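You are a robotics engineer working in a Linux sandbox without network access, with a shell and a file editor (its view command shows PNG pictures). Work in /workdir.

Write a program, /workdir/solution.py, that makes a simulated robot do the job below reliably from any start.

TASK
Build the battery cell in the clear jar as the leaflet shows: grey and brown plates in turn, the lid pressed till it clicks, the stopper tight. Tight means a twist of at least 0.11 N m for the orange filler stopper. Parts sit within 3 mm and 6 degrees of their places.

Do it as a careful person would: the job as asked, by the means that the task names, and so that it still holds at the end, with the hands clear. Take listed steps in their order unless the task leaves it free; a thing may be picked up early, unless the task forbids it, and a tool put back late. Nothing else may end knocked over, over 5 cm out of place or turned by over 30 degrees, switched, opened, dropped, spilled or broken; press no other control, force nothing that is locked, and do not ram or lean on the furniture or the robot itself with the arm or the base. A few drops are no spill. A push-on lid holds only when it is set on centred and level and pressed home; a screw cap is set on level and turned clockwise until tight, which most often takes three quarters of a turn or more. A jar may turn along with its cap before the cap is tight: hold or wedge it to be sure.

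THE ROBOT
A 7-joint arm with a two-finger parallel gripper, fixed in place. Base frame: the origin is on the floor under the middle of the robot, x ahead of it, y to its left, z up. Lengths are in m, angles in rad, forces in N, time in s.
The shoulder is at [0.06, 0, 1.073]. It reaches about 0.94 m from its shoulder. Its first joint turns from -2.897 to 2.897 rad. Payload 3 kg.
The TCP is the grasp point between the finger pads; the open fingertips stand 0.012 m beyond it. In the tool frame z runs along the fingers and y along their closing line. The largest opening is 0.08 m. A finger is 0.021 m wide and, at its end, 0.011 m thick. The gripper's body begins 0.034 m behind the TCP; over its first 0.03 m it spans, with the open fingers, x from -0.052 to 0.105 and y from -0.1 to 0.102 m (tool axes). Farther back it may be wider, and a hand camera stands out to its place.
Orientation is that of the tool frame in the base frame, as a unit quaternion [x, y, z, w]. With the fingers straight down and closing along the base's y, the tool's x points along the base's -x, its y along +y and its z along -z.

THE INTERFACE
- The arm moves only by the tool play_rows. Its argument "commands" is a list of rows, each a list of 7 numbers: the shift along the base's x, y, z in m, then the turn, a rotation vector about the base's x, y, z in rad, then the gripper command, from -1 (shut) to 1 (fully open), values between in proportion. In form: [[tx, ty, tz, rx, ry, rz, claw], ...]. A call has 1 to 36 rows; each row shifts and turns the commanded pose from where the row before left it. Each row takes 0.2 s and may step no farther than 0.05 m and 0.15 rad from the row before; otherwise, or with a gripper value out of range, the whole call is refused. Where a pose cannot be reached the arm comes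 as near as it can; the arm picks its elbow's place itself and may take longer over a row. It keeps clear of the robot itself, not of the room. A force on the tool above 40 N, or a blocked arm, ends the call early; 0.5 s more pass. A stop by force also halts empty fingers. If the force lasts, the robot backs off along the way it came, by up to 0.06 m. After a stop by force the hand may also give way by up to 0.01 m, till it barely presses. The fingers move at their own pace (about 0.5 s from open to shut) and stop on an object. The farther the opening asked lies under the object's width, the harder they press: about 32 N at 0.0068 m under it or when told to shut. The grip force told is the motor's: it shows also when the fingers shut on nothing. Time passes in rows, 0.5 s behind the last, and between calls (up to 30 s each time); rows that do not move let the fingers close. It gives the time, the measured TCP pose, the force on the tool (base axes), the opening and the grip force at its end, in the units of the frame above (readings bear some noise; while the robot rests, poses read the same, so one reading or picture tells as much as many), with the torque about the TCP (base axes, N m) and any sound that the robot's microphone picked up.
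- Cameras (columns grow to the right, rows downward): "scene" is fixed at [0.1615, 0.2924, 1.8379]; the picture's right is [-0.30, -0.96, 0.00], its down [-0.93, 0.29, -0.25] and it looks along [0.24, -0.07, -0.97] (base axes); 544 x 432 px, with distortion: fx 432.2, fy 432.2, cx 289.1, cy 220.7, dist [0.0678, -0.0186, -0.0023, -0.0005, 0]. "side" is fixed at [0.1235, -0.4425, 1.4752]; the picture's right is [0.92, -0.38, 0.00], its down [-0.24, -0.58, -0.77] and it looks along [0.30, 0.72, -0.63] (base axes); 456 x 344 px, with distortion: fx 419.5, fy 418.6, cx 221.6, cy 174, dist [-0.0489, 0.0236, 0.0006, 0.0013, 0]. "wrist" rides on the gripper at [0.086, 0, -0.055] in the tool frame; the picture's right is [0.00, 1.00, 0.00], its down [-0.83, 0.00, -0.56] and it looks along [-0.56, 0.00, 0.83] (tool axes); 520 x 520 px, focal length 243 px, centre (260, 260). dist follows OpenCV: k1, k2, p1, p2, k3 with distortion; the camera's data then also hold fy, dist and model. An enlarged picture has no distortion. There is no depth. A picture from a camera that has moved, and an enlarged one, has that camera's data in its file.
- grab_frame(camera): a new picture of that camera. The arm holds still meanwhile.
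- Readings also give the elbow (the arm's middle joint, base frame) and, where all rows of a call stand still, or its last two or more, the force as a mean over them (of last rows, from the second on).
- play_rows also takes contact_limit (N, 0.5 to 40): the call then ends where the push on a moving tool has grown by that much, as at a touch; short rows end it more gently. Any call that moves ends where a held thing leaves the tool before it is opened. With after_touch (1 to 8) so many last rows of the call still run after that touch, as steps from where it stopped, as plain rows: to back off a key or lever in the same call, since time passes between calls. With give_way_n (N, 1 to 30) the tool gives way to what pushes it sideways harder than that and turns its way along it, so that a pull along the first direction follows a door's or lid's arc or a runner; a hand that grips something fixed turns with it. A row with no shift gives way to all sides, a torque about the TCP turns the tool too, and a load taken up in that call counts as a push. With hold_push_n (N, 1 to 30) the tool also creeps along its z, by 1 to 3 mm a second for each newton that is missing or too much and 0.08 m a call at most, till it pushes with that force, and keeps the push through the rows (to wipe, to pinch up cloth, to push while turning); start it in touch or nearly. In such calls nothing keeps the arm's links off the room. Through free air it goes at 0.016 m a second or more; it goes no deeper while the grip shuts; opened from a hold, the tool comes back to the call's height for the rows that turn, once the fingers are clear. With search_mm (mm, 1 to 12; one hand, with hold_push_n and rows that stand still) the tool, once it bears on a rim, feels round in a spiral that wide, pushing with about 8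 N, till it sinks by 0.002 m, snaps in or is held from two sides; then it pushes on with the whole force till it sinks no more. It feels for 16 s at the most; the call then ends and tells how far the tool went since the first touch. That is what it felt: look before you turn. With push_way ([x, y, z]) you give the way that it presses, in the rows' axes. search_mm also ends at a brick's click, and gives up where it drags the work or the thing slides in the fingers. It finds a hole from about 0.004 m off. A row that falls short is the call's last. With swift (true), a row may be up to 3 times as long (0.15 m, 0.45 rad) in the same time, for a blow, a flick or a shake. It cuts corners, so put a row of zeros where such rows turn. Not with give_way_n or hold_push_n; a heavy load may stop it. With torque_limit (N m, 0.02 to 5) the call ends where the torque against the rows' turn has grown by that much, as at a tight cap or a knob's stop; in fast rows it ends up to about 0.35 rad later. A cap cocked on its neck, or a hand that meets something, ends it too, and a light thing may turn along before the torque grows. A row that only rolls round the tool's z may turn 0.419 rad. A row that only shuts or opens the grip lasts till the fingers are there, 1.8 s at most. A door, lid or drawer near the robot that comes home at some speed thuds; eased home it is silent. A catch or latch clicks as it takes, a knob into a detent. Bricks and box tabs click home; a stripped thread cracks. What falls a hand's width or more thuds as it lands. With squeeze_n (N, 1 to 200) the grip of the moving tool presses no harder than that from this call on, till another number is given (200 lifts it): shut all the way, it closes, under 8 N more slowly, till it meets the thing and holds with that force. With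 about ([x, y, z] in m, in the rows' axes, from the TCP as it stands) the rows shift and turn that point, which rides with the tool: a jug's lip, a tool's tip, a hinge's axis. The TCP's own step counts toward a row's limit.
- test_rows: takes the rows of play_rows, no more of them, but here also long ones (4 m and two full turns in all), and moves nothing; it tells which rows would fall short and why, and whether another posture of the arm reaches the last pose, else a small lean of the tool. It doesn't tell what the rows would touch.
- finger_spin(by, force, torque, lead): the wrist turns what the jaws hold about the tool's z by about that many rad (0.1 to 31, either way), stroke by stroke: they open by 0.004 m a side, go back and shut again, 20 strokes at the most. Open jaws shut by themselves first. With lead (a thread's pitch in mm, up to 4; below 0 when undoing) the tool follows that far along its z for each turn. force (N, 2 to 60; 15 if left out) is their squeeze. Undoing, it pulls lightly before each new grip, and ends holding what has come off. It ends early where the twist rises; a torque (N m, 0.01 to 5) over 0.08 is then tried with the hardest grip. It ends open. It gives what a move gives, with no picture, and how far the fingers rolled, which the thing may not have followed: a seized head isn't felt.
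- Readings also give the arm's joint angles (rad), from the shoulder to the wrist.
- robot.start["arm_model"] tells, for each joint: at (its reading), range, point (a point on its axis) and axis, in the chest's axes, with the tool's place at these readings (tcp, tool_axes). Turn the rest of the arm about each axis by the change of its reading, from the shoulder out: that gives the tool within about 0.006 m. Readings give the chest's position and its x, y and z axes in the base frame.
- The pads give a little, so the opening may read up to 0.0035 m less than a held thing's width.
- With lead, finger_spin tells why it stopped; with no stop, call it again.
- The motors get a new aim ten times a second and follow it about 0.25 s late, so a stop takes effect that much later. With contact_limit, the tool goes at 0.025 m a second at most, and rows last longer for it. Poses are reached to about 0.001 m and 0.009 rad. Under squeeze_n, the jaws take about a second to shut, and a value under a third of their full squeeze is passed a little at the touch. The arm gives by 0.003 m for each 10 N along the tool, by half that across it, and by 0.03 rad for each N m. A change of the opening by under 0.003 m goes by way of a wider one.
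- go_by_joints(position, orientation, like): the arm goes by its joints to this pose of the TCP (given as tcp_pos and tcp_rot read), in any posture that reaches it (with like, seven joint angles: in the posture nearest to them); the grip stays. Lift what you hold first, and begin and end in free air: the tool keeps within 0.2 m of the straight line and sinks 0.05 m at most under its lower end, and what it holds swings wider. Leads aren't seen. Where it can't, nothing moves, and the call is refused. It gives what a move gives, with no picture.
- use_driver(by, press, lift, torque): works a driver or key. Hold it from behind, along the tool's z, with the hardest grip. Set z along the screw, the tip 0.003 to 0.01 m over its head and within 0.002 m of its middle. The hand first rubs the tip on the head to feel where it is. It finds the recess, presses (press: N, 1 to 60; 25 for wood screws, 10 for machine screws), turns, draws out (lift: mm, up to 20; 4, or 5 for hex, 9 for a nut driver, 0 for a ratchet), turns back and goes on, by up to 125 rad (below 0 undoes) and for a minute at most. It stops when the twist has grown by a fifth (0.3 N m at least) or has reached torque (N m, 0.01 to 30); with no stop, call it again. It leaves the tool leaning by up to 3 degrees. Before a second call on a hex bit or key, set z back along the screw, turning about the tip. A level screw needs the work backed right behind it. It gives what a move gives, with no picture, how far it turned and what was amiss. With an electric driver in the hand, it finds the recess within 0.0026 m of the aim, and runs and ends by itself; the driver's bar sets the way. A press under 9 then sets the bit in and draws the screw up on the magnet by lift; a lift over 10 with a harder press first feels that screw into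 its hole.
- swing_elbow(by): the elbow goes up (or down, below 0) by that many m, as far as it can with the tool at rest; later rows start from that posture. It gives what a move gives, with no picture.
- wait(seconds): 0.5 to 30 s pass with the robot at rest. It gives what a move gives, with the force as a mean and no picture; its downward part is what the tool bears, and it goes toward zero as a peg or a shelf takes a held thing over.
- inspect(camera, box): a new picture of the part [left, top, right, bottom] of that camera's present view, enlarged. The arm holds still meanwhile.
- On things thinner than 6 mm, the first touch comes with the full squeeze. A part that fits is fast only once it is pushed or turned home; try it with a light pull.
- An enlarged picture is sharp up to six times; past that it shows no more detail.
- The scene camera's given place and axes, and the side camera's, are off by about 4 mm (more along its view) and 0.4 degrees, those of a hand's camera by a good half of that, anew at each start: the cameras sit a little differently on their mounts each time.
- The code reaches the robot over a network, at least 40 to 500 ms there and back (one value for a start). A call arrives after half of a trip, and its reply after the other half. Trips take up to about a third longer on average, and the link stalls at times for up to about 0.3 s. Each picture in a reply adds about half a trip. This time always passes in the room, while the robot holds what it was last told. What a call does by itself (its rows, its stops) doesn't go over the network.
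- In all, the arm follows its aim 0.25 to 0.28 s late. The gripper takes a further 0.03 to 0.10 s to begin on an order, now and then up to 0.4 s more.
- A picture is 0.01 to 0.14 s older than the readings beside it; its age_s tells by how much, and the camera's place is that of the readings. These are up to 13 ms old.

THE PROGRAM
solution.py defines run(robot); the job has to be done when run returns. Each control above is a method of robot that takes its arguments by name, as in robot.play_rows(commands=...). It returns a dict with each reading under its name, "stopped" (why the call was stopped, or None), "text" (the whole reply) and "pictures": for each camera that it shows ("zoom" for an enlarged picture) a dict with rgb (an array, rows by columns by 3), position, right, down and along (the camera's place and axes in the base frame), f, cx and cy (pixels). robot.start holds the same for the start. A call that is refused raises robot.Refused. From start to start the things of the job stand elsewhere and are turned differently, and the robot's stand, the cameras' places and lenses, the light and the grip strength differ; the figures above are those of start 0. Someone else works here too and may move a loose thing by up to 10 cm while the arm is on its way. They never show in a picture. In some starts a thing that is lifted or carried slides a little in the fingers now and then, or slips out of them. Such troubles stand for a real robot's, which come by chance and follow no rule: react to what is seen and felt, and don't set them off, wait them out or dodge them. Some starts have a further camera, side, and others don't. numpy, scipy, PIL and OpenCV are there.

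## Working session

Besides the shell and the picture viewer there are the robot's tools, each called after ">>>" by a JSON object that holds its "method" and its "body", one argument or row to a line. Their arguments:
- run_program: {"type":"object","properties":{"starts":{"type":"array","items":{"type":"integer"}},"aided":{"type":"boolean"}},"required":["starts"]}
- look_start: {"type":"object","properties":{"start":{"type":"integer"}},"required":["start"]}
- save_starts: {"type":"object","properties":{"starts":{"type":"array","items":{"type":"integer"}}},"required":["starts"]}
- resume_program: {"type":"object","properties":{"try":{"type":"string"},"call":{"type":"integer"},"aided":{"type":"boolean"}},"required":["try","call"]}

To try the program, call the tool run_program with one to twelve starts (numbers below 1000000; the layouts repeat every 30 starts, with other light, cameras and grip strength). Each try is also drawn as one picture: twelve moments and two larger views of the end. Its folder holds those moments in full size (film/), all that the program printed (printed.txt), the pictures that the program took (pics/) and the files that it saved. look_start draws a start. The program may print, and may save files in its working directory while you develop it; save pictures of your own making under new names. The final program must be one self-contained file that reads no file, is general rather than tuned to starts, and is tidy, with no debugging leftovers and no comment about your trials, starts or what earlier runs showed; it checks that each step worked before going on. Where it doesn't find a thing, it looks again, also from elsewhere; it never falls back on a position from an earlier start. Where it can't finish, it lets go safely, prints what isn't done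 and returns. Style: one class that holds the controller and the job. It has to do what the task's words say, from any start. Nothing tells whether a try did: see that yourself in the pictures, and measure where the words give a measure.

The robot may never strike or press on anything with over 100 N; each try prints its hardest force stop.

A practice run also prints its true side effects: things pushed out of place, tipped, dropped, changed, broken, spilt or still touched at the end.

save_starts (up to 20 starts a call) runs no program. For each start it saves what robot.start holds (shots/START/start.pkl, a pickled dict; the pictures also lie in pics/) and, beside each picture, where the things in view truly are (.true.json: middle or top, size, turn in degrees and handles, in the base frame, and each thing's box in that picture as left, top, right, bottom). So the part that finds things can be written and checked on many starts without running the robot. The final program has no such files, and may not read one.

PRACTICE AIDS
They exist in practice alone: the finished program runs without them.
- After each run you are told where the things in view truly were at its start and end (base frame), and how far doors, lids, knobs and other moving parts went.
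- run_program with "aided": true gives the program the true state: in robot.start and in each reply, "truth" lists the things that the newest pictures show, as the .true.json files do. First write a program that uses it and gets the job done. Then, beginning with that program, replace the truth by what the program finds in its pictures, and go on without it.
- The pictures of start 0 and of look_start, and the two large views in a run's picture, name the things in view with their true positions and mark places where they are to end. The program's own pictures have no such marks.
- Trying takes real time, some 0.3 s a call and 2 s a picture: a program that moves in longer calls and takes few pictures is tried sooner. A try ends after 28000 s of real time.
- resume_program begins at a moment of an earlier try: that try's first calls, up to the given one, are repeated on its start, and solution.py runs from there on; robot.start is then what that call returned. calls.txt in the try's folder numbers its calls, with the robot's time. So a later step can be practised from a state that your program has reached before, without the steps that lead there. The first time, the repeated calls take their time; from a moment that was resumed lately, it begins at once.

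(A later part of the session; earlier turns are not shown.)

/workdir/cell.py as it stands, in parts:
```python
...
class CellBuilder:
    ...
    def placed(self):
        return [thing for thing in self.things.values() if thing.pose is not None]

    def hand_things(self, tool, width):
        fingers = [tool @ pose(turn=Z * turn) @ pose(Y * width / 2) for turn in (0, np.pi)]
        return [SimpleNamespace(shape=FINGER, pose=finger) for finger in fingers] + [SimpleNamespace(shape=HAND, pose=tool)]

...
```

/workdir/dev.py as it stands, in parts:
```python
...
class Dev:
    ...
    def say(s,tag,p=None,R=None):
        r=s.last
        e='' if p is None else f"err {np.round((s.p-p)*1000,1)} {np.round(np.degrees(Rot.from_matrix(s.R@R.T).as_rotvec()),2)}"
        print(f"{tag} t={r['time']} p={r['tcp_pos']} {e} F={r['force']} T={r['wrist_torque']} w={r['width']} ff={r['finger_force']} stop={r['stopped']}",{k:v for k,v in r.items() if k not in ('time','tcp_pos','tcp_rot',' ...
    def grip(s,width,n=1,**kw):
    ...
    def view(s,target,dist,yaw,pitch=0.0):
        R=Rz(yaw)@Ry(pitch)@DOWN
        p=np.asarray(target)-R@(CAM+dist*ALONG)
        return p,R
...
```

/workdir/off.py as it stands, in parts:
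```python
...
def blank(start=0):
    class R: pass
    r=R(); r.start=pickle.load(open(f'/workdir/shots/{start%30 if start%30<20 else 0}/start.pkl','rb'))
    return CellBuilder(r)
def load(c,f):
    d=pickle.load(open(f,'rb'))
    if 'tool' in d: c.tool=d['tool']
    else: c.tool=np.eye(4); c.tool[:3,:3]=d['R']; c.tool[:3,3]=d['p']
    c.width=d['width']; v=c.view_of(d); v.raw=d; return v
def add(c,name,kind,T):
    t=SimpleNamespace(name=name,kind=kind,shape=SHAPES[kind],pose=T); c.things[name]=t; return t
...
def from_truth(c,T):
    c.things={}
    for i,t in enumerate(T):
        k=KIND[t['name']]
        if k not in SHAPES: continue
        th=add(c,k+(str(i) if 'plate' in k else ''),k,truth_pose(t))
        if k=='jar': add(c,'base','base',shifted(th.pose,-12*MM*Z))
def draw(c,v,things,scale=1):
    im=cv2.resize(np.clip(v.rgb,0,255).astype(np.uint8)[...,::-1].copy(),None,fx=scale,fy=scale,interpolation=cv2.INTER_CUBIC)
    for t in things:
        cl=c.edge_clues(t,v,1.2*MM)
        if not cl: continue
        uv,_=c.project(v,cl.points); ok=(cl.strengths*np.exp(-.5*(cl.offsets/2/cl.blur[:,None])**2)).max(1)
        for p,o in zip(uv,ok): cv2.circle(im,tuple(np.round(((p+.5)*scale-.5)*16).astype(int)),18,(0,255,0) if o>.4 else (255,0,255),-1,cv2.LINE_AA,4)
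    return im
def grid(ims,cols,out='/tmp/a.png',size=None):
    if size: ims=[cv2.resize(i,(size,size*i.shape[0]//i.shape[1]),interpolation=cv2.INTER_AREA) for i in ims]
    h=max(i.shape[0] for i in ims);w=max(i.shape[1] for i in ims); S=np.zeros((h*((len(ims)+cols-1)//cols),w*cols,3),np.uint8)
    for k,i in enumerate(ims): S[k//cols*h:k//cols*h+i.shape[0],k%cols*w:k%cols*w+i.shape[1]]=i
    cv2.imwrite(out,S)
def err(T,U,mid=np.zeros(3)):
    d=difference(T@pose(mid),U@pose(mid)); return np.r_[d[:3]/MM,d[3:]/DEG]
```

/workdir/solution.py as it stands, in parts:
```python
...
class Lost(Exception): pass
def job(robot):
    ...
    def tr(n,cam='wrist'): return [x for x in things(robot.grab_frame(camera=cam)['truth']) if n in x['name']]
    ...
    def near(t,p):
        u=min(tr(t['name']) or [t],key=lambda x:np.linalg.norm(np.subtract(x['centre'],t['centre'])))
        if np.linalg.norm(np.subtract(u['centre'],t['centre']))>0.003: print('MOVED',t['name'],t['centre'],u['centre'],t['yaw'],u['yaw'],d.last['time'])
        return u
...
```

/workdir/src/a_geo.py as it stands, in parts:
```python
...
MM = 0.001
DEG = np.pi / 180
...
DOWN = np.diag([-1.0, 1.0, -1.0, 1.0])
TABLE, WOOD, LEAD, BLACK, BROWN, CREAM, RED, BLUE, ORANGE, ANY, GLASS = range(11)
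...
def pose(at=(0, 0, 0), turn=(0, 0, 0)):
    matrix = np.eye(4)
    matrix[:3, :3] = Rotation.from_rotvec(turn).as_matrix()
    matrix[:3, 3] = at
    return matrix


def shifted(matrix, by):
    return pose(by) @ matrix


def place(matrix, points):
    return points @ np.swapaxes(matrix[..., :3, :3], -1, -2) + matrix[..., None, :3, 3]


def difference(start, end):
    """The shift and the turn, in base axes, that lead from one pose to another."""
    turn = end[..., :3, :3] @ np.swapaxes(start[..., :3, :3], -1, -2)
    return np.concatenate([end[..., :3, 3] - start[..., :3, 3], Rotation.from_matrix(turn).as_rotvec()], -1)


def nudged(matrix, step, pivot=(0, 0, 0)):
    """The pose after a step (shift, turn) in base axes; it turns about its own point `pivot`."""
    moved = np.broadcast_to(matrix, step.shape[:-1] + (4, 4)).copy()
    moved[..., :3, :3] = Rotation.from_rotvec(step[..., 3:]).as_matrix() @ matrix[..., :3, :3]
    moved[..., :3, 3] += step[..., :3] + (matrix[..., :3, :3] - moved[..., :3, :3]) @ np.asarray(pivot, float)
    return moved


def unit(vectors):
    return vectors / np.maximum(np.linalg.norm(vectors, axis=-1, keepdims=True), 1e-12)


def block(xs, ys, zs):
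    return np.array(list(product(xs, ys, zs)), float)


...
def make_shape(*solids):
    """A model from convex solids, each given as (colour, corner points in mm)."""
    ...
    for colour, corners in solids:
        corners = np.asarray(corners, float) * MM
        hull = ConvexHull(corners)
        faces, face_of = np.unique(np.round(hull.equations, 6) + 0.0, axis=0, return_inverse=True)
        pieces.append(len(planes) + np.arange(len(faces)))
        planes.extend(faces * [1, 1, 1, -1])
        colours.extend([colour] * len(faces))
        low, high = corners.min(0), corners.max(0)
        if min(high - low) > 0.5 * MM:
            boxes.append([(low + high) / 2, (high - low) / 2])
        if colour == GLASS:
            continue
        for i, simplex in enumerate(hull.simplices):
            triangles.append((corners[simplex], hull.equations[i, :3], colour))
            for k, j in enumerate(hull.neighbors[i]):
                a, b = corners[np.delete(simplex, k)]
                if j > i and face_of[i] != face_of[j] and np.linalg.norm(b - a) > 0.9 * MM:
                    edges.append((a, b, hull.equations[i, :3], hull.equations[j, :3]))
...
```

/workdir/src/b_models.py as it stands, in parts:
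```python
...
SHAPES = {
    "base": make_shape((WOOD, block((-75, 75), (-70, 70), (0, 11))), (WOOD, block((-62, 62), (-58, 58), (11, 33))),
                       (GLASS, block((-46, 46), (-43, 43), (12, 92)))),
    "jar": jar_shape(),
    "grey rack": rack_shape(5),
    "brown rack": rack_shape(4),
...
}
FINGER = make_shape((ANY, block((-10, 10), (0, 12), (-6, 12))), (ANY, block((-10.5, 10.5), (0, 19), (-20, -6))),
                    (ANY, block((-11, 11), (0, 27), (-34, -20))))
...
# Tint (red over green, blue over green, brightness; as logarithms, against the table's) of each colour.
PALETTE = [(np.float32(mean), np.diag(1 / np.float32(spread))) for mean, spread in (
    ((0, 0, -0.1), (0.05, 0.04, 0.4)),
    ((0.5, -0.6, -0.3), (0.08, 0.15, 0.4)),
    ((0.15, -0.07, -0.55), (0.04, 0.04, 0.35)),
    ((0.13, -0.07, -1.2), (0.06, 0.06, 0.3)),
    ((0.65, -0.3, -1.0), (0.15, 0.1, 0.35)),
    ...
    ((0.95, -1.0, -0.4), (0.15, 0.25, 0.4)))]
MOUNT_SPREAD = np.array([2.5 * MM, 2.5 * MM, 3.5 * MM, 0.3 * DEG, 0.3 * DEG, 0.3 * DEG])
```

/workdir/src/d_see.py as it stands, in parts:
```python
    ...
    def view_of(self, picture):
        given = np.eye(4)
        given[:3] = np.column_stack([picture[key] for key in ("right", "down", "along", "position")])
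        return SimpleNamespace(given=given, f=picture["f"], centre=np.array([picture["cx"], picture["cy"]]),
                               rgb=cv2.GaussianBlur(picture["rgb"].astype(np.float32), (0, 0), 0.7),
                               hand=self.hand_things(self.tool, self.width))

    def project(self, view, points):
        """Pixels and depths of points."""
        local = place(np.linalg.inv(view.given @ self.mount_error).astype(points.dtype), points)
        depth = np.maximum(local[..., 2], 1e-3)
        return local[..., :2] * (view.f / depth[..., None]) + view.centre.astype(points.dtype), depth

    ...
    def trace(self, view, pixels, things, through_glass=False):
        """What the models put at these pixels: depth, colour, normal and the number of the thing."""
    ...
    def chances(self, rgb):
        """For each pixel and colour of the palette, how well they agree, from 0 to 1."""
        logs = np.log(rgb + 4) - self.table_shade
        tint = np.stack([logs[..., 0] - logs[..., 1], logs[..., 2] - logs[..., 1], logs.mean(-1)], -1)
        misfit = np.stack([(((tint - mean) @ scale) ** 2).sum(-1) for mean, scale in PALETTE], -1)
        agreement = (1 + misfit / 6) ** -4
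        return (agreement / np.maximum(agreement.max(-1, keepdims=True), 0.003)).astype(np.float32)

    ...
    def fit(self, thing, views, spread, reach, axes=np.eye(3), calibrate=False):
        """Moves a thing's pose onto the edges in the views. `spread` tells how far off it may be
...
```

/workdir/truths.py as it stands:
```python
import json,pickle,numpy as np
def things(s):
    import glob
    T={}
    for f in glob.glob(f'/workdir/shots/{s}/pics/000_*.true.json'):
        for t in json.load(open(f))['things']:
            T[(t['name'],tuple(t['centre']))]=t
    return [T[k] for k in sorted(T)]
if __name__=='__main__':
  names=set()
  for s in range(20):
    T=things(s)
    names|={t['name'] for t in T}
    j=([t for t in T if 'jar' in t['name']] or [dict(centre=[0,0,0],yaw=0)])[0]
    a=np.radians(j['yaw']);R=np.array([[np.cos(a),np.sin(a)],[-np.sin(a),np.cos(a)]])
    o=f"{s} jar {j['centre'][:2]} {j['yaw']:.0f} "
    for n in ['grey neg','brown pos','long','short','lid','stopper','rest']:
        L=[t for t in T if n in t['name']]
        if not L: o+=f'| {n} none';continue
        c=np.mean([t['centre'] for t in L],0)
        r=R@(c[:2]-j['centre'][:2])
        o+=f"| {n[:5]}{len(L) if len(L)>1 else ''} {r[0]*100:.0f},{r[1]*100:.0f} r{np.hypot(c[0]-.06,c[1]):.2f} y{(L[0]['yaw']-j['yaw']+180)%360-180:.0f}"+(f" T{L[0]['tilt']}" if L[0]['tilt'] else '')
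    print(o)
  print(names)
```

View /tmp/a.png

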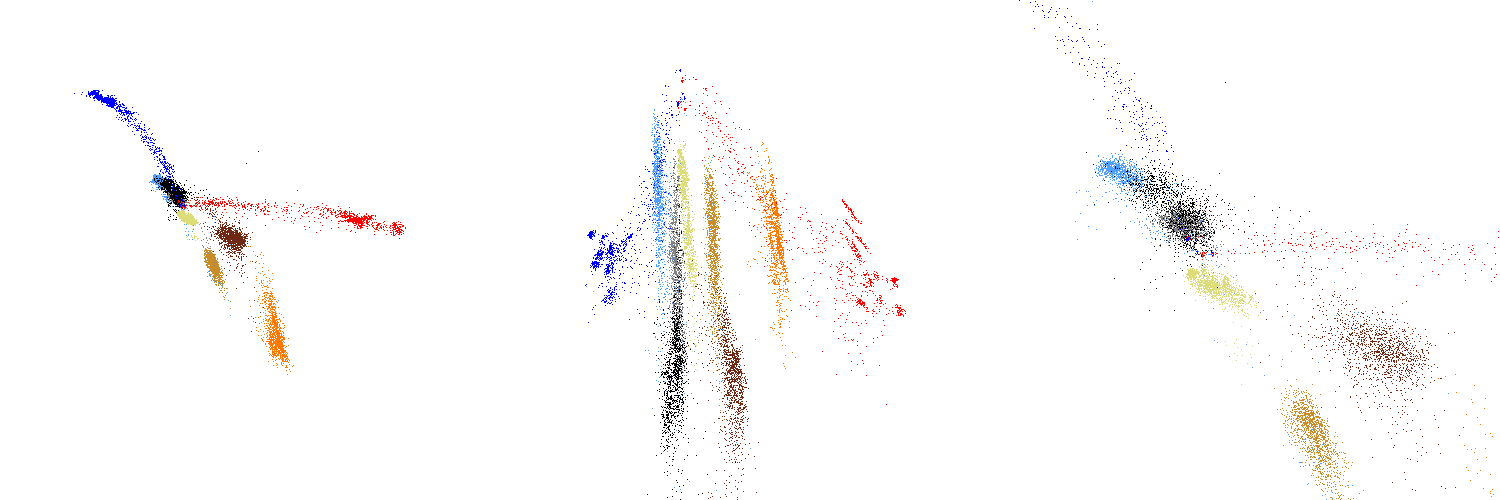

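```bash
cd /workdir; python3 - <<'EOF'
import re
s=open('src/b_models.py').read()
i=s.index("PALETTE = ["); k=s.index("MOUNT_SPREAD")
s=s[:i]+'''PALETTE = [(np.float32(mean), 1 / np.float32(spread)) for mean, spread in (
    ((0.02, -0.012, -0.25), (0.03, 0.022, 0.4)),  # table
    ((0.365, -0.475, -0.45), (0.035, 0.055, 0.35)),  # wood
    ((0.135, -0.1, -0.58), (0.03, 0.025, 0.33)),  # lead
    ((0.12, -0.08, -1.25), (0.045, 0.04, 0.33)),  # black
    ((0.48, -0.33, -1.25), (0.07, 0.06, 0.35)),  # brown
    ((0.185, -0.21, -0.15), (0.035, 0.028, 0.33)),  # cream
    ((1.15, -0.21, -0.55), (0.3, 0.06, 0.3)),  # red
    ((-0.27, 0.38, -0.52), (0.1, 0.1, 0.3)),  # blue
    ((0.76, -0.88, -0.42), (0.06, 0.12, 0.3)))]  # orange
'''+s[k:]+'''
# How a thing can rest on the table, as turns from upright.
RESTS = {kind: [(0, 0, 0)] for kind in SHAPES}
RESTS["leaflet"] = [X * -30.4 * DEG]
RESTS["stopper"] += [X * 90 * DEG, X * 180 * DEG]
'''
open('src/b_models.py','w').write(s)
s=open('src/d_see.py').read()
s=s.replace("(((tint - mean) @ scale) ** 2)","(((tint - mean) * scale) ** 2)")
s=s.replace("hand=self.hand_things(self.tool, self.width))","hand=self.hand_things(self.tool, self.width), chance=None)")
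s+='''
    def evidence(self, view, known):
        """Maps of how much better each colour explains the picture than the known things do, and of their depth."""
        stride = 1 if view.f < 400 else 3
        if view.chance is None:
            view.chance = self.chances(view.rgb[::stride, ::stride])
        rows, columns = np.indices(view.chance.shape[:2])
        pixels = np.column_stack([columns.ravel(), rows.ravel()]) * float(stride)
        depth, colour, _, owner = (values.reshape(*rows.shape, -1)[..., 0] for values in self.trace(view, pixels, known))
        expected = np.take_along_axis(view.chance, np.minimum(colour, ORANGE)[..., None], -1)
        gain = view.chance - np.maximum(expected, 0.3)
        printed = [number for number, thing in enumerate(known) if thing.kind == "leaflet"]
        gain[(colour >= ANY) | np.isin(owner, printed)] = 0
        bare = cv2.morphologyEx(np.uint8(view.chance[..., TABLE] > 0.8), cv2.MORPH_OPEN, np.ones((7, 7)))
        table = np.zeros_like(bare)
        if bare.any():
            cv2.fillConvexPoly(table, cv2.convexHull(cv2.findNonZero(bare)), 1)
        beyond = ((table == 0) & (owner < 0))[..., None] & (np.arange(len(PALETTE)) != CREAM)
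        gain[beyond] = np.minimum(gain[beyond], 0)
        depth[colour == GLASS] = 9
        return SimpleNamespace(view=view, stride=stride, gain=np.pad(gain, ((1, 1), (1, 1), (0, 0))),
                               depth=np.pad(depth, 1), pixels=pixels, counts=np.pad((gain != 0).any(-1), 1))

    def colour_score(self, shape, poses, maps, every=1):
        """For each pose: the evidence that the shape gathers there, and the most it could."""
        spots, colours = shape.spots[::every], shape.spot_colours[::every]
        gathered, most = np.zeros((2, len(poses)))
        for chunk in np.array_split(np.arange(len(poses)), len(poses) // 2000 + 1):
            points = place(poses[chunk].astype(np.float32), spots)
            for seen in maps:
                sight = np.einsum("nij,ni->nj", poses[chunk, :3, :3], seen.view.given[:3, 3] - poses[chunk, :3, 3])
                area = shape.spot_areas[:, ::every][((sight - shape.middle) @ SIGHTS.T).argmax(1)]
                pixels, depth = self.project(seen.view, points)
                column, row = (np.clip(pixels[..., k] / seen.stride + 1.5, 0, seen.depth.shape[1 - k] - 1).astype(int)
                               for k in (0, 1))
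                area = area / depth ** 2 * (depth < seen.depth[row, column] + 0.012)
                gathered[chunk] += (area * seen.gain[row, column, colours]).sum(1)
                most[chunk] += (area * seen.counts[row, column]).sum(1) * 0.7
        return gathered, most + 1e-9

    def guesses(self, shape, maps, rests, count):
        """Poses that put some spot of the shape on a pixel of its colour. Without `rests`, in any posture."""
        poses = np.tile(np.eye(4), (count, 1, 1))
        if rests is None:
            poses[:, :3, :3] = Rotation.random(count, random_state=self.random).as_matrix()
        else:
            yaw = Rotation.from_rotvec(self.random.uniform(-np.pi, np.pi, (count, 1)) * Z)
            poses[:, :3, :3] = (yaw * Rotation.from_rotvec(self.random.choice(np.array(rests, float), count))).as_matrix()
        poses[:, 2, 3] = self.table - place(poses, shape.corners)[..., 2].min(1)
        if rests is None:
            poses[:, 2, 3] += self.random.choice([0, 0, 0.01, 0.026, 0.026, 0.05, 0.09], count)
        spot = self.random.integers(len(shape.spots), size=count)
        points = place(poses, shape.spots[spot, None])[:, 0]
        source = self.random.integers(len(maps), size=count)
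        for (number, seen), colour in product(enumerate(maps), np.unique(shape.spot_colours)):
            which = np.flatnonzero((source == number) & (shape.spot_colours[spot] == colour))
            weights = np.maximum(cv2.blur(seen.gain[1:-1, 1:-1, colour], (5, 5)), 0).astype(float).ravel() ** 2 + 1e-12
            eye, rays = self.rays(seen.view, seen.pixels[self.random.choice(len(weights), len(which), p=weights / weights.sum())])
            reach = (points[which, 2] - eye[2]) / np.minimum(rays[:, 2], -0.05)
            poses[which, :2, 3] = (eye + rays * reach[:, None] - points[which])[:, :2]
        return poses

    def hunt(self, shape, maps, rests, near=None):
        """The likeliest few poses of a shape by colour, if given within (point, radius) `near`."""
        poses = self.guesses(shape, maps, rests, 12000 if rests else 60000)
        if near is not None:
            poses = poses[np.linalg.norm(place(poses, shape.middle[None])[:, 0, :2] - near[0][:2], axis=1) < near[1]]
        if len(poses) == 0:
            return []
        scores = self.colour_score(shape, poses, maps, 4)[0]
        freedom = np.array([1, 1, 0, 0, 0, 1]) if rests else np.ones(6)
        for keep, scale in zip((240, 240, 160, 120, 80, 60, 40, 40, 30, 30), np.geomspace(0.25, 0.025, 10)):
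            poses = poses[np.argsort(-scores)[:keep]]
            steps = self.random.normal(size=(len(poses), 14 if rests else 30, 6)) * freedom * scale
            steps *= self.random.uniform(0.3, 1.2, steps.shape[:2] + (1,)) * np.repeat([shape.radius * 0.7, 1], 3)
            steps[:, 0] = 0
            tries = nudged(np.repeat(poses, steps.shape[1], 0), steps.reshape(-1, 6), shape.middle)
            tries[:, 2, 3] += np.maximum(self.table - place(tries, shape.corners)[..., 2].min(1), 0)
            merit = self.colour_score(shape, tries, maps, 2 if keep > 100 else 1)[0].reshape(steps.shape[:2])
            poses, scores = tries[merit.argmax(1) + np.arange(len(poses)) * steps.shape[1]], merit.max(1)
        best = []
        for found in poses[np.argsort(-scores)][np.sort(-scores) < -0.75 * scores.max()]:
            if all(np.abs(place(found, shape.corners) - place(other, shape.corners)).max() > shape.radius / 4 for other in best):
                best.append(found)
        return best[:4 if rests else 8]
'''
open('src/d_see.py','w').write(s)
EOF
cat > /tmp/t.py <<'EOF'
from dims import *
import time
def shade(rgb):
    logs=np.log(rgb[:330].reshape(-1,3)+4.); b=logs[:,2]-logs[:,1]
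    return np.median(logs[b>np.quantile(b,.7)],0).astype(np.float32)
def full(kind,n):
    return make_shape(*SHAPES[kind+' rack'].solids,*[(c,p+[0,40*(i-(n-1)/2),6]) for i in range(n) for c,p in SHAPES[kind+' plate'].solids])
F={'grey rack':full('grey',5),'brown rack':full('brown',4)}
ims=[]
for s in (1,2,3,4,5,6,11,32):
    D=f'runs/010_start{s}/'; c=blank(s); T=pickle.load(open(D+'T.pkl','rb')); from_truth(c,T); tr=c.things; c.things={}
    V=[load(c,D+f'sv{i}.pkl') for i in (1,)]; c.table_shade=shade(V[0].rgb); t0=time.time(); o=f'{s}'
    for kind in ['leaflet','brown rack','grey rack','base','lid','stopper','rest','long strap','short strap']:
        maps=[c.evidence(v,c.placed()) for v in V]; sh=F.get(kind,SHAPES[kind])
        H=c.hunt(sh,maps,RESTS[kind]); g,m=c.colour_score(sh,np.array(H),maps)
        t=add(c,kind,kind,H[0]); t.shape=sh; q=c.fit(t,V,np.array([5,5,.5,.1,.1,4])*U,6*MM)
        e=err(tr[kind].pose,t.pose,sh.middle) if kind in tr else np.zeros(6)
        o+=f" | {kind[:7]} {g[0]/m[0]:.2f} q{q:.2f} e{np.linalg.norm(e[:2]):.0f},{np.linalg.norm(e[3:]):.0f}"
    print(o,round(time.time()-t0)); ims.append(draw(c,V[0],c.placed(),1.5)[:700])
grid(ims[::2],2)
EOF
time python3 - < /tmp/t.py
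```

```text
1 | leaflet 0.83 q0.36 e0,0 | brown r 0.58 q0.74 e4,0 | grey ra 0.73 q0.59 e0,0 | base 0.88 q0.77 e5,0 | lid 0.63 q0.73 e6,0 | stopper 0.72 q0.83 e5,180 | rest 0.83 q0.82 e0,0 | long st 0.47 q0.70 e5,1 | short s 0.53 q0.68 e4,1 13
2 | leaflet 0.85 q0.89 e0,0 | brown r 0.63 q0.72 e5,0 | grey ra 0.78 q0.54 e8,0 | base 0.88 q0.72 e6,0 | lid 0.60 q0.67 e7,0 | stopper 0.74 q0.77 e10,180 | rest 0.86 q0.83 e6,1 | long st 0.55 q0.67 e6,0 | short s 0.40 q0.59 e6,179 11
3 | leaflet 0.87 q0.90 e0,0 | brown r 0.59 q0.69 e2,1 | grey ra 0.72 q0.64 e0,0 | base 0.88 q0.74 e2,0 | lid 0.42 q0.61 e5,0 | stopper 0.83 q0.89 e3,180 | rest 0.84 q0.81 e2,90 | long st 0.28 q0.56 e6,1 | short s 0.38 q0.68 e1,178 13
4 | leaflet 0.88 q0.90 e0,0 | brown r 0.63 q0.73 e3,1 | grey ra 0.76 q0.68 e2,180 | base 0.89 q0.69 e1,0 | lid 0.67 q0.60 e1,0 | stopper 0.81 q0.95 e4,180 | rest 0.86 q0.82 e0,0 | long st 0.31 q0.32 e514,121 | short s 0.22 q0.81 e2,180 11
5 | leaflet 0.87 q0.91 e0,0 | brown r 0.75 q0.60 e2,179 | grey ra 0.81 q0.57 e1,0 | base 0.93 q0.73 e2,0 | lid 0.63 q0.73 e2,0 | stopper 0.75 q0.82 e5,180 | rest 0.87 q0.82 e1,0 | long st 0.35 q0.68 e1,179 | short s 0.28 q0.04 e272,78 10
6 | leaflet 0.85 q0.94 e0,0 | brown r 0.63 q0.64 e3,179 | grey ra 0.69 q0.57 e3,1 | base 0.87 q0.72 e2,0 | lid 0.50 q0.62 e2,0 | stopper 0.73 q0.85 e5,180 | rest 0.82 q0.81 e0,0 | long st 0.54 q0.78 e2,0 | short s 0.28 q0.56 e4,178 10
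11 | leaflet 0.88 q0.84 e0,0 | brown r 0.73 q0.77 e6,0 | grey ra 0.79 q0.73 e0,0 | base 0.98 q0.77 e4,0 | lid 0.71 q0.66 e4,1 | stopper 0.83 q0.87 e7,180 | rest 0.89 q0.84 e5,90 | long st 0.84 q0.76 e5,2 | short s 0.43 q0.60 e8,2 11
32 | leaflet 0.81 q0.61 e0,0 | brown r 0.64 q0.69 e5,0 | grey ra 0.76 q0.53 e3,0 | base 0.86 q0.69 e3,0 | lid 0.57 q0.66 e7,1 | stopper 0.72 q0.76 e4,180 | rest 0.84 q0.81 e6,0 | long st 0.56 q0.71 e1,1 | short s 0.38 q0.58 e8,179 12
real	1m35.380s
user	2m46.444s
sys	0m0.527s
```

```bash
cd /workdir; cat > /tmp/t.py <<'EOF'
from dims import *
def shade(rgb):
    logs=np.log(rgb[:330].reshape(-1,3)+4.); b=logs[:,2]-logs[:,1]
    return np.median(logs[b>np.quantile(b,.7)],0).astype(np.float32)
cols=np.array([(255,160,80),(40,140,200),(130,130,130),(0,0,0),(20,40,110),(120,220,220),(0,0,255),(255,0,0),(0,120,255)],np.uint8)
ims=[]
for s in (4,5):
    D=f'runs/010_start{s}/'; c=blank(s); v=load(c,D+'sv1.pkl'); c.table_shade=shade(v.rgb); ch=c.chances(v.rgb); k=cols[ch.argmax(-1)]; k[ch.max(-1)<.5]=255
    ims+=[cv2.resize(x[:370],None,fx=1.4,fy=1.4) for x in (v.rgb[...,::-1].astype(np.uint8),k)]
grid(ims,2)
EOF
python3 - < /tmp/t.py
```

```text
(no output)
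```

View /tmp/a.png

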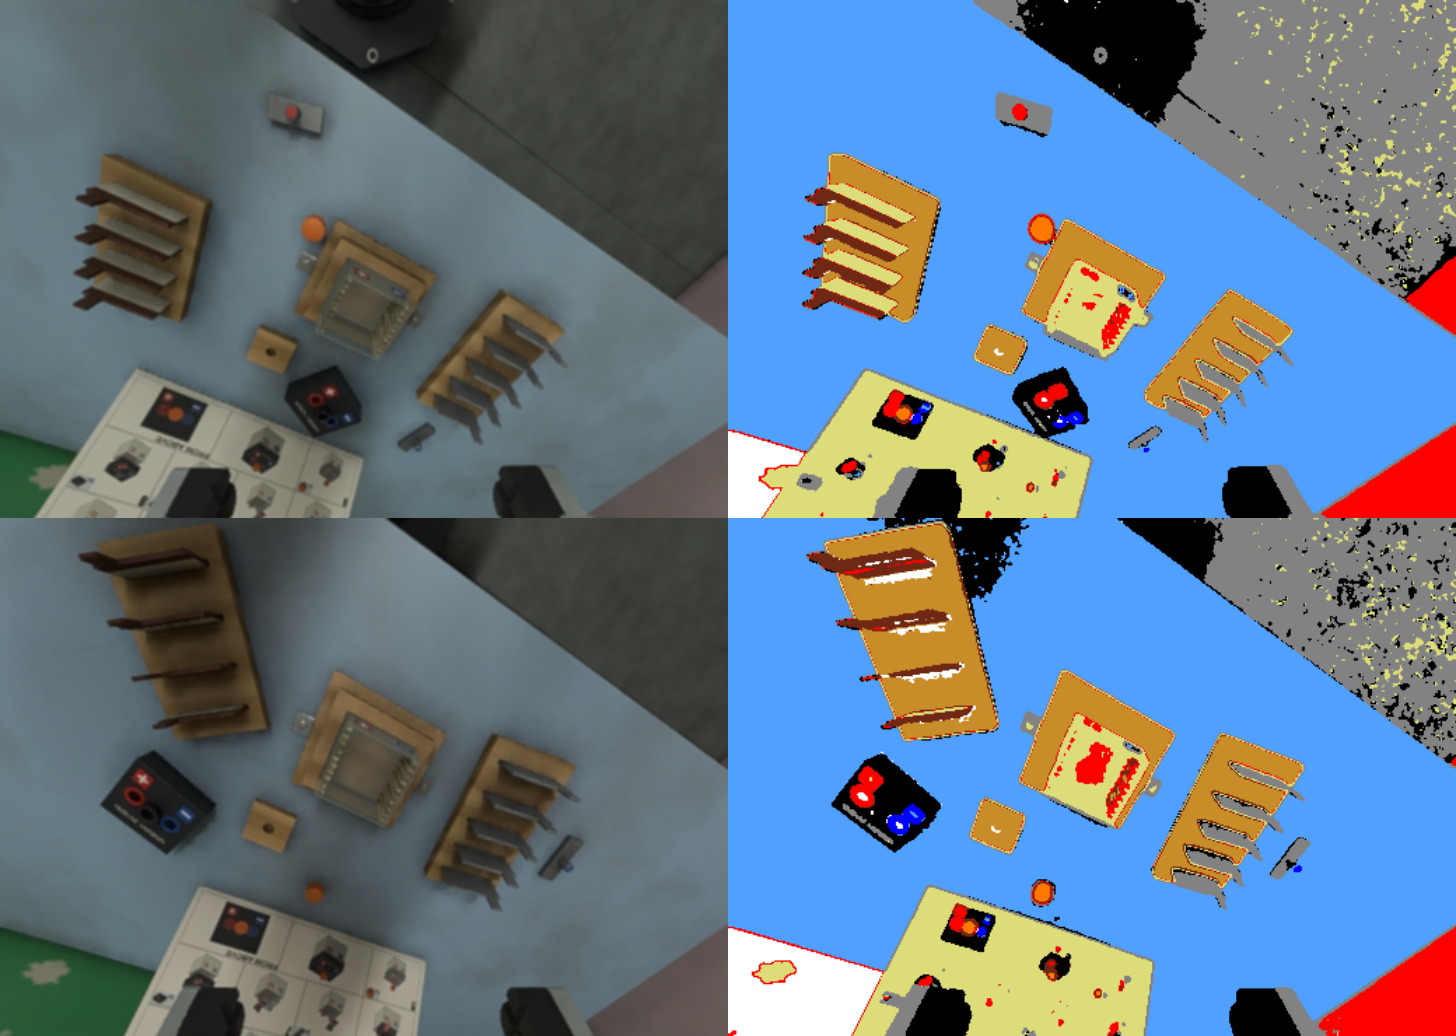

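```bash
cd /workdir; cat > /tmp/t.py <<'EOF'
from dims import *
c=blank(); ims=[]
for n in ('tips0','tips1','tips2','hand0','hand1','hand2'):
    v=load(c,f'runs/004_start0/{n}.pkl'); im=v.raw['rgb'][...,::-1].copy()
    for t in v.hand:
        for _,P in t.shape.solids:
            uv,_=c.project(v,place(t.pose,P*MM))
            for i in range(8):
                for k in (1,2,4):
                    if i&k==0: cv2.line(im,tuple(uv[i].round().astype(int)),tuple(uv[i|k].round().astype(int)),(0,255,255),1)
    ims.append(im)
grid(ims,3,size=480)
EOF
python3 - < /tmp/t.py
```

```text
(no output)
```

View /tmp/a.png

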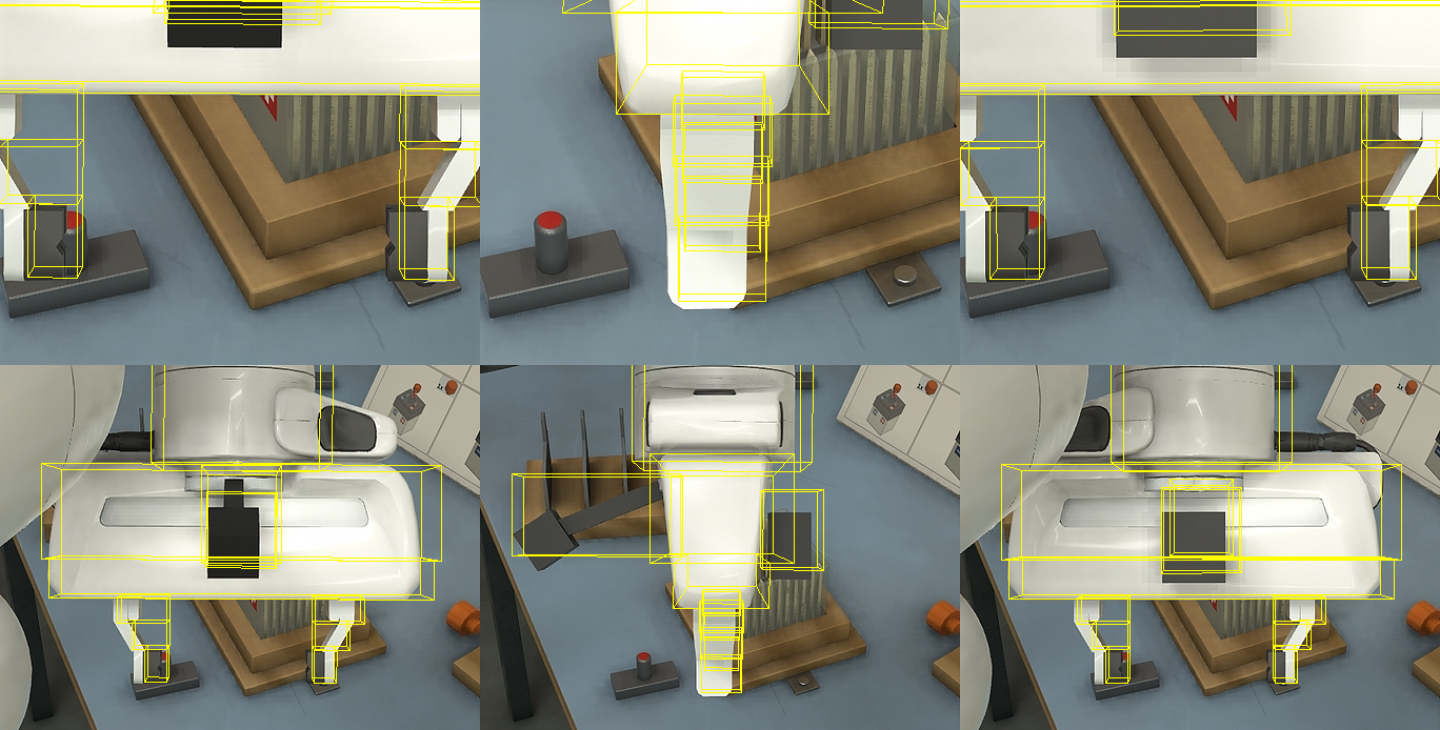

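```bash
cd /workdir; python3 - <<'EOF'
s=open('src/b_models.py').read()
i=s.index("FINGER = "); k=s.index("# Tint")
s=s[:i]+'''FINGER = make_shape((ANY, block((-9, 9), (0, 12), (-6, 12))), (ANY, block((-10.5, 10.5), (4, 19), (-13, -6))),
                    (ANY, block((-11, 11), (8, 26), (-34, -13))))
HAND = make_shape((ANY, block((-22, 22), (-103, 103), (-55, -33))), (ANY, block((-33, 33), (-105, 105), (-105, -55))),
                  (ANY, block((-55, -22), (-20, 20), (-92, -45))), (ANY, block((22, 72), (-12, 12), (-100, -64))),
                  (ANY, block((72, 113), (-18, 18), (-90, -46))), (ANY, block((-50, 50), (-90, 90), (-160, -105))))

'''+s[k:]+'''

def grip(centre, closing, lean, width, floor=None, back=0.0, cost=0.0, approach=-Z):
    """The two tool poses, in a part's frame, that shut along `closing` on `centre` (mm), leaning about
    that line. With a `floor` the TCP lies just so high that the fingertips clear it."""
    ahead = Rotation.from_rotvec(closing * lean * DEG).apply(approach)
    at = np.array(centre, float) - back * ahead
    if floor is not None:
        at[2] = floor + 1.5 + 12 * np.cos(lean * DEG) + 9 * abs(np.sin(lean * DEG))
    grips = []
    for side in (closing, -closing):
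        tool = pose(at * MM)
        tool[:3, :3] = np.column_stack([np.cross(side, ahead), side, ahead])
        grips.append(SimpleNamespace(tool=tool, width=width * MM, centre=np.array(centre) * MM, cost=cost + (lean / 25) ** 2))
    return grips


ROUND = [np.array([np.cos(angle), np.sin(angle), 0]) for angle in np.arange(0, 180, 15) * DEG]
PLATE_GRIPS = [g for lean in range(-90, 91, 15) for g in grip((25, 0, 87), X, lean, 14)]
STRAP_GRIPS = [g for lean in range(-30, 31, 10) for g in grip((0, 0, 6), X, lean, 22, floor=0)] + [
    g for way, lean in product(ROUND, range(-60, 61, 15)) for g in grip((0, 0, 25), way, lean, 12.6, floor=12, cost=2)]
GRIPS = {
    "grey plate": PLATE_GRIPS, "brown plate": PLATE_GRIPS, "long strap": STRAP_GRIPS, "short strap": STRAP_GRIPS,
    "lid": [g for way, lean in product(ROUND, range(-50, 51, 10)) for g in grip((0, 0, 48), way, lean, 23.6, floor=40.5)],
    "stopper": [g for way, lean in product(ROUND, range(-130, 131, 10)) for g in grip((0, 0, 18), way, lean, 28.6, back=3.5)],
}
'''
s=s.replace("((0.135, -0.1, -0.58), (0.03, 0.025, 0.33))","((0.135, -0.1, -0.65), (0.03, 0.025, 0.45))").replace("(0.045, 0.04, 0.33)","(0.04, 0.035, 0.38)").replace("((1.15, -0.21, -0.55), (0.3, 0.06, 0.3))","((1.2, -0.21, -0.55), (0.22, 0.06, 0.3))")
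open('src/b_models.py','w').write(s)
s=open('src/a_geo.py').read()
s=s.replace("""        if min(high - low) > 0.5 * MM:
""","""        if min(high - low) > 0.5 * MM and (colour == GLASS or solids[0][0] != GLASS):
""")
s=s.replace('''def block(xs''','''def box_gaps(poses, halves, other_poses, other_halves):
    """How far apart pairs of boxes are at least, by the axis that separates them best."""
    turn = np.swapaxes(poses[:, :3, :3], 1, 2) @ other_poses[:, :3, :3]
    offset = np.einsum("nij,ni->nj", poses[:, :3, :3], other_poses[:, :3, 3] - poses[:, :3, 3])
    own, other = np.broadcast_to(np.eye(3), turn.shape), np.swapaxes(turn, 1, 2)
    axes = unit(np.concatenate([own, other, np.cross(own[:, :, None], other[:, None]).reshape(-1, 9, 3) + 1e-9], 1))
    return (np.abs(axes @ offset[..., None]) - np.abs(axes) @ halves[..., None]
            - np.abs(axes @ turn) @ other_halves[..., None]).max((1, 2))


def boxes_of(shape, poses, keep=slice(None)):
    """The poses and half sizes of a shape's boxes, for one pose of it or many."""
    middles, halves = shape.boxes[keep, 0], shape.boxes[keep, 1]
    frames = np.repeat(poses[..., None, :, :], len(middles), -3)
    frames[..., :3, 3] = place(poses, middles)
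    return frames, halves


def gaps_between(moving, fixed):
    """For each pose of the moving boxes, the least gap to the fixed ones (up to 0.05 m)."""
    (frames, halves), (fixed_frames, fixed_halves) = moving, fixed
    local = np.einsum("bij,nabi->nabj", fixed_frames[:, :3, :3], frames[:, :, None, :3, 3] - fixed_frames[:, :3, 3])
    rough = np.linalg.norm(np.maximum(np.abs(local) - fixed_halves, 0), axis=-1) - np.linalg.norm(halves, axis=1)[:, None]
    n, a, b = np.nonzero(rough < 0.05)
    gaps = np.full(len(frames), 0.05)
    if len(n):
        np.minimum.at(gaps, n, np.maximum(box_gaps(frames[n, a], halves[a], fixed_frames[b], fixed_halves[b]), rough[n, a, b]))
    return gaps


def block(xs''')
open('src/a_geo.py','w').write(s)
s=open('src/d_see.py').read()
s=s.replace("keepdims=True), 0.003)","keepdims=True), 0.008)")
s=s.replace("def colour_score(self, shape, poses, maps, every=1):","def colour_score(self, shape, poses, maps, every=1, by_pixels=False):")
s=s.replace("area = area / depth ** 2 * (depth <","area = area / (depth ** 2 if by_pixels else 1) * (depth <")
s=s.replace("poses, maps, 4)[0]","poses, maps, 4, not rests)[0]").replace("2 if keep > 100 else 1)[0]","2 if keep > 100 else 1, not rests)[0]")
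open('src/d_see.py','w').write(s)
EOF
cat > src/c_init.py <<'EOF'


class CellBuilder:
    """Controls the arm and does the job. A step that goes wrong raises RuntimeError."""

    def __init__(self, robot):
        self.robot = robot
        self.random = np.random.default_rng(0)
        self.things = {}
        self.held = None
        self.sounds = ""
        self.table = TABLE_HEIGHT
        self.table_shade = None
        self.mount_error = np.eye(4)
        self.opening = 0.08
        self.note(robot.start)
        self.wrist = self.view_of(robot.start["pictures"]["wrist"])
        self.mount = np.linalg.inv(self.tool) @ self.wrist.given
        arm = robot.start["arm_model"]
        chest = pose(robot.start["chest position"])
        chest[:3, :3] = np.transpose(robot.start["chest axes"])
        self.joint_points = place(chest, np.array(arm["point"]))
        self.joint_axes = unit(np.array(arm["axis"]) @ chest[:3, :3].T)
        self.joint_zero = np.array(arm["at"])
        self.joint_range = np.transpose(arm["range"]) + [[0.08], [-0.08]]
        self.joint_range[0, 3] = 0.7
        self.tool_zero = self.tool
        self.shoulder = self.joint_points[0]

    def placed(self):
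        """The things whose places are known."""
        return [thing for thing in self.things.values() if thing.pose is not None]

    def add(self, name, kind, at=None):
        self.things[name] = SimpleNamespace(name=name, kind=kind, shape=SHAPES[kind], pose=at, rack=None, done=False)
        return self.things[name]

    def middle(self, thing):
        return place(thing.pose, thing.shape.middle[None])[0]

    # ------------------------------------------------------------------ the arm

    def note(self, reply):
        """Takes over the readings of a reply."""
        self.tool = pose(reply["tcp_pos"], Rotation.from_quat(reply["tcp_rot"]).as_rotvec())
        self.width, self.joints = reply["width"], np.array(reply["joint angles"])
        self.force = np.array(reply.get("mean force") or reply["force"])
        self.sounds += str(reply.get("heard") or "")
        if self.held:
            self.held.thing.pose = self.tool @ self.held.at
            if self.width < self.held.width - min(5 * MM, self.held.width / 2):
                thing, self.held = self.held.thing, None
                thing.lost = True
                raise RuntimeError(f"the {thing.name} slipped out of the fingers")
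        return reply

    def forward(self, joints):
        """Tool poses, and points and directions of the joint axes, for rows of joint angles."""
        motion = np.tile(np.eye(4), (len(joints), 1, 1))
        points, axes = [], []
        for point, axis, angle in zip(self.joint_points, self.joint_axes, (joints - self.joint_zero).T):
            points.append(motion[:, :3, :3] @ point + motion[:, :3, 3])
            axes.append(motion[:, :3, :3] @ axis)
            motion = motion @ nudged(np.eye(4), np.outer(angle, np.r_[0, 0, 0, axis]), point)
        return motion @ self.tool_zero, np.stack(points, 1), np.stack(axes, 1)

    def inverse(self, tools):
        """Joint angles with the elbow up for tool poses, and whether they reach them."""
        away = tools[:, :3, 3] - 0.2 * tools[:, :3, 2] - self.shoulder
        joints = np.tile([0, 0.3, 0, 2.0, 0, 0.9, 0], (len(tools), 1))
        joints[:, 0] = np.arctan2(away[:, 1], away[:, 0])
        twist = Rotation.from_matrix(np.swapaxes(self.forward(joints)[0][:, :3, :3], 1, 2) @ tools[:, :3, :3]).as_quat()
        lowest = self.joint_range[:, 6].mean() - np.pi
        joints[:, 6] = (2 * np.arctan2(twist[:, 2], twist[:, 3]) - lowest) % (2 * np.pi) + lowest
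        for pull in np.linspace(0.5, -0.2, 36).clip(0):
            joints = joints.clip(*self.joint_range)
            reached, points, axes = self.forward(joints)
            error = difference(reached, tools)
            slopes = np.concatenate([np.cross(axes, reached[:, None, :3, 3] - points), 0.3 * axes], 2)
            drift = -pull * joints * [0, 0, 0.5, 0, 0.15, 0, 0]
            wanted = error * [1, 1, 1, 0.3, 0.3, 0.3] - np.einsum("nj,njd->nd", drift, slopes)
            gram = np.swapaxes(slopes, 1, 2) @ slopes + (1e-4 + 2e-3 * pull) * np.eye(6)
            step = drift + (slopes @ np.linalg.solve(gram, wanted[..., None]))[..., 0]
            joints = joints + step / np.maximum(np.abs(step).max(1, keepdims=True) / 0.4, 1)
        return joints.clip(*self.joint_range), np.all(np.abs(error) < np.repeat([0.5 * MM, 0.2 * DEG], 3), axis=1)

    def hand_things(self, tool, width):
        fingers = [tool @ pose(turn=Z * turn) @ pose(Y * width / 2) for turn in (0, np.pi)]
        return [SimpleNamespace(shape=FINGER, pose=finger) for finger in fingers] + [SimpleNamespace(shape=HAND, pose=tool)]

    def obstacles(self, but=()):
        """The boxes of all known things, without the table."""
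        boxes = [boxes_of(thing.shape, thing.pose) for thing in self.placed() if all(thing is not other for other in but)]
        boxes.append((pose(-9 * Z)[None], np.zeros((1, 3))))
        return tuple(np.concatenate(column) for column in zip(*boxes))

    def table_box(self):
        return pose(Z * (self.table - 0.1))[None], np.array([[2, 2, 0.1]])

    def hand_gaps(self, tools, width, fixed):
        return np.min([gaps_between(boxes_of(part.shape, part.pose), fixed) for part in self.hand_things(tools, width)], axis=0)

    def arm_gaps(self, joints, fixed):
        """The gaps between the boxes and balls laid round the wrist and the forearm."""
        points = self.forward(joints)[1]
        tools, wrist, elbow = self.forward(joints)[0], points[:, 5], points[:, 3]
        balls = np.stack([tools[:, :3, 3] - 0.21 * tools[:, :3, 2]] + [wrist + t * (elbow - wrist) for t in (0, 0.2, 0.45, 0.7, 1)], 1)
        local = np.einsum("bij,nabi->nabj", fixed[0][:, :3, :3], balls[:, :, None] - fixed[0][:, :3, 3])
        return (np.linalg.norm(np.maximum(np.abs(local) - fixed[1], 0), axis=-1).min(2) - ARM_RADII).min(1)

    def gaps(self, tools, joints):
        """How much room the arm, the hand and what it holds have at these poses."""
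        carried = [self.held.thing] if self.held else []
        fixed = tuple(np.concatenate(pair) for pair in zip(self.obstacles(carried), self.table_box()))
        room = np.minimum(self.hand_gaps(tools, max(self.width, self.opening), fixed), self.arm_gaps(joints, fixed))
        for thing in carried:
            room = np.minimum(room, gaps_between(boxes_of(thing.shape, tools @ self.held.at), fixed))
        return room

    def line(self, start, end, step, turn=0.12):
        """Poses along the straight way from `start` (left out) to `end`."""
        way = difference(start, end)
        count = int(max(np.linalg.norm(way[:3]) / step, np.linalg.norm(way[3:]) / turn)) + 1
        return list(nudged(start, np.outer(np.arange(1, count + 1) / count, way)))

    def follow(self, poses, **options):
        """Plays the poses as rows. Returns why the arm stopped early, or None."""
        claw = self.opening / 0.04 - 1
        while poses:
            part, poses = poses[:30], poses[30:]
            part = self.line(self.tool, part[0], 0.048, 0.145) + part[1:]
            rows = [[*step, claw] for step in difference(np.array([self.tool] + part[:-1]), np.array(part)).tolist()]
            if not poses:
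                rows.append([0, 0, 0, 0, 0, 0, claw])
            reply = self.note(self.robot.play_rows(commands=rows, **options))
            if reply["stopped"]:
                return reply["stopped"]
        return None

    def off(self, target):
        """How far the tool is from a pose, a turn counting as at 0.1 m."""
        return np.linalg.norm(difference(self.tool, target) * [1, 1, 1, 0.1, 0.1, 0.1])

    def move(self, target, step=0.03, within=3 * MM, **options):
        """A straight move through free air."""
        for _ in range(3):
            stopped = self.follow(self.line(self.tool, target, step), **options)
            if stopped:
                raise RuntimeError(f"the hand met something ({stopped})")
            if self.off(target) < within:
                return
        if self.off(target) > 4 * MM:
            raise RuntimeError("the arm falls short of its aim")

    def set_opening(self, opening):
        self.opening = float(np.clip(opening, 0, 0.08))
        self.note(self.robot.play_rows(commands=[[0, 0, 0, 0, 0, 0, self.opening / 0.04 - 1]]))

    def route(self, target, margin):
        """The lowest way up, across and down to a pose that keeps `margin` from everything, or None."""
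        ends = np.array([self.tool, target])
        end_joints, reachable = self.inverse(ends)
        if not reachable[1]:
            return None
        end_joints[0] = self.joints
        least = np.minimum(self.gaps(ends, end_joints) - 2 * MM, margin)
        inwards = unit((self.shoulder - ends[:, :3, 3]) * [1, 1, 0])
        for rise in (None, 0, 0.02, 0.04, 0.07, 0.1, 0.15, 0.2, 0.3):
            tops, top_joints = ends.copy(), end_joints.copy()
            for k in (0, 1) if rise is not None else ():
                lift = Z * (ends[:, 2, 3].max() + rise - ends[k, 2, 3])
                tries = np.array([shifted(ends[k], lift + inwards[k] * pull) for pull in (0, 0.02, 0.05, 0.1, 0.15)])
                joints, reachable = self.inverse(tries)
                if reachable.any() and lift[2] > MM:
                    tops[k], top_joints[k] = tries[reachable.argmax()], joints[reachable.argmax()]
            sweep = np.linspace(*top_joints, 200)
            across = self.forward(sweep)[0]
            across[:, :3, 3] += np.linspace(*(tops - across[[0, -1]])[:, :3, 3], 200)
            steps = difference(across[:-1], across[1:])
            effort = np.cumsum(np.maximum(np.linalg.norm(steps[:, :3], axis=1) / 0.036, np.linalg.norm(steps[:, 3:], axis=1) / 0.11))
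            up, down = self.line(ends[0], tops[0], 0.012), self.line(tops[1], target, 0.012)
            legs = [(up, np.linspace(end_joints[0], top_joints[0], len(up))), (across[::4], sweep[::4]),
                    (down, np.linspace(top_joints[1], end_joints[1], len(down)))]
            rooms = [self.gaps(np.array(poses), joints) for poses, joints in legs]
            if rooms[0].min() >= least[0] and rooms[2].min() >= least[1] and rooms[1].min() >= (margin if rise is not None else min(least)):
                rows = list(across[1:][np.flatnonzero(np.diff(effort.astype(int)))]) + [tops[1]]
                return self.line(ends[0], tops[0], 0.036) + rows + self.line(tops[1], target, 0.03)
        return None

    def travel(self, target, within=3 * MM):
        """Goes to a pose by a way that is clear."""
        if abs(self.joints[2]) > 0.5 and abs(self.inverse(self.tool[None])[0][0, 2]) < 0.25:
            self.note(self.robot.swing_elbow(by=0.2))
        poses = self.route(target, 0.025) or self.route(target, 0.01)
        if poses is None:
            raise RuntimeError("there is no clear way")
        stopped = self.follow(poses)
        if stopped:
            raise RuntimeError(f"the hand met something ({stopped})")
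        if self.off(target) > 0.01:
            self.note(self.robot.go_by_joints(position=target[:3, 3].tolist(), like=self.inverse(target[None])[0][0].tolist(),
                                              orientation=Rotation.from_matrix(target[:3, :3]).as_quat().tolist()))
        if self.off(target) > within:
            self.move(target, within=within)
EOF
python3 - <<'EOF'
s=open('/workdir/src/b_models.py').read()
s=s.replace("MOUNT_SPREAD =","TABLE_HEIGHT = 0.74  # a first guess; the close look at the jar measures it\nARM_RADII = np.array([0.065, 0.075, 0.09, 0.075, 0.07, 0.085])\nMOUNT_SPREAD =")
open('/workdir/src/b_models.py','w').write(s)
EOF
cat > /tmp/t.py <<'EOF'
from dims import *
import time
c=blank(3); from_truth(c,things(3))
q=np.array([[0.555, 0.197, 0.548, 2.246, -0.148, 0.737, 0.421],[0.459-.047, -0.035, -0.051, 2.644, -0.023, 0.531, -1.55]]); print(c.forward(q)[0][:,:3,3]*1000)
T=np.array([pose([.06+r*np.cos(.5),r*np.sin(.5),z],Z*(.5+y*DEG))@pose(turn=Y*p*DEG)@DOWN for r,z,y,p in [(.4,.8,0,0),(.78,.76,0,0),(.82,.76,0,0),(.86,.76,0,-20),(.86,.76,0,20),(.5,.8,90,45),(.5,.8,90,-45),(.4,.85,0,-45),(.4,.85,0,-60),(.5,.85,0,-85),(.4,.85,0,45),(.5,.9,200,0),(.5,.9,-110,0),(.5,.9,-135,0),(.3,.76,0,0)]])
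t=time.time(); q,ok=c.inverse(T); print(time.time()-t); print(np.c_[q,ok]); t=time.time(); c.inverse(np.repeat(T,30,0)); print(time.time()-t)
t=time.time(); r=c.route(T[1]@pose(-Z*.1),.025); print(len(r),time.time()-t)
EOF
python3 - < /tmp/t.py
```

```text
[[303.54 479.43 930.81]
 [458.43 150.21 895.9 ]]
0.07027029991149902
[[ 0.5   0.22  0.    2.71  0.    0.22  0.    1.  ]
 [ 0.5   1.21 -0.    0.93  0.    1.    0.    1.  ]
 [ 0.5   1.38 -0.    0.7   0.    1.19 -0.    0.  ]
 [ 0.5   1.46 -0.    0.7   0.    0.75 -0.    0.  ]
 [ 0.44  1.65 -0.2   0.7   0.63  3.04  0.46  0.  ]
 [ 0.88  0.51 -0.18  2.21 -0.93  0.89 -0.59  1.  ]
 [ 0.12  0.51  0.18  2.2   0.93  0.89 -2.56  1.  ]
 [ 0.5   0.34  0.    2.96 -0.   -0.5   0.    0.  ]
 [ 0.5   0.49  0.    2.96 -0.   -0.5  -0.    0.  ]
 [ 0.5   0.62  0.    2.96 -0.   -0.5  -0.    0.  ]
 [ 0.5   0.41  0.    2.14 -0.    1.38  0.    1.  ]
 [ 0.5   0.14 -0.    2.4  -0.    0.61 -3.49  1.  ]
 [ 0.5   0.14 -0.    2.4  -0.    0.61  1.92  1.  ]
 [ 1.25  0.19 -0.73  2.39  0.21  0.62  2.    0.  ]
 [ 0.5   0.26  0.    2.96  0.   -0.08  0.    0.  ]]
0.3201448917388916
14 0.10115766525268555
```

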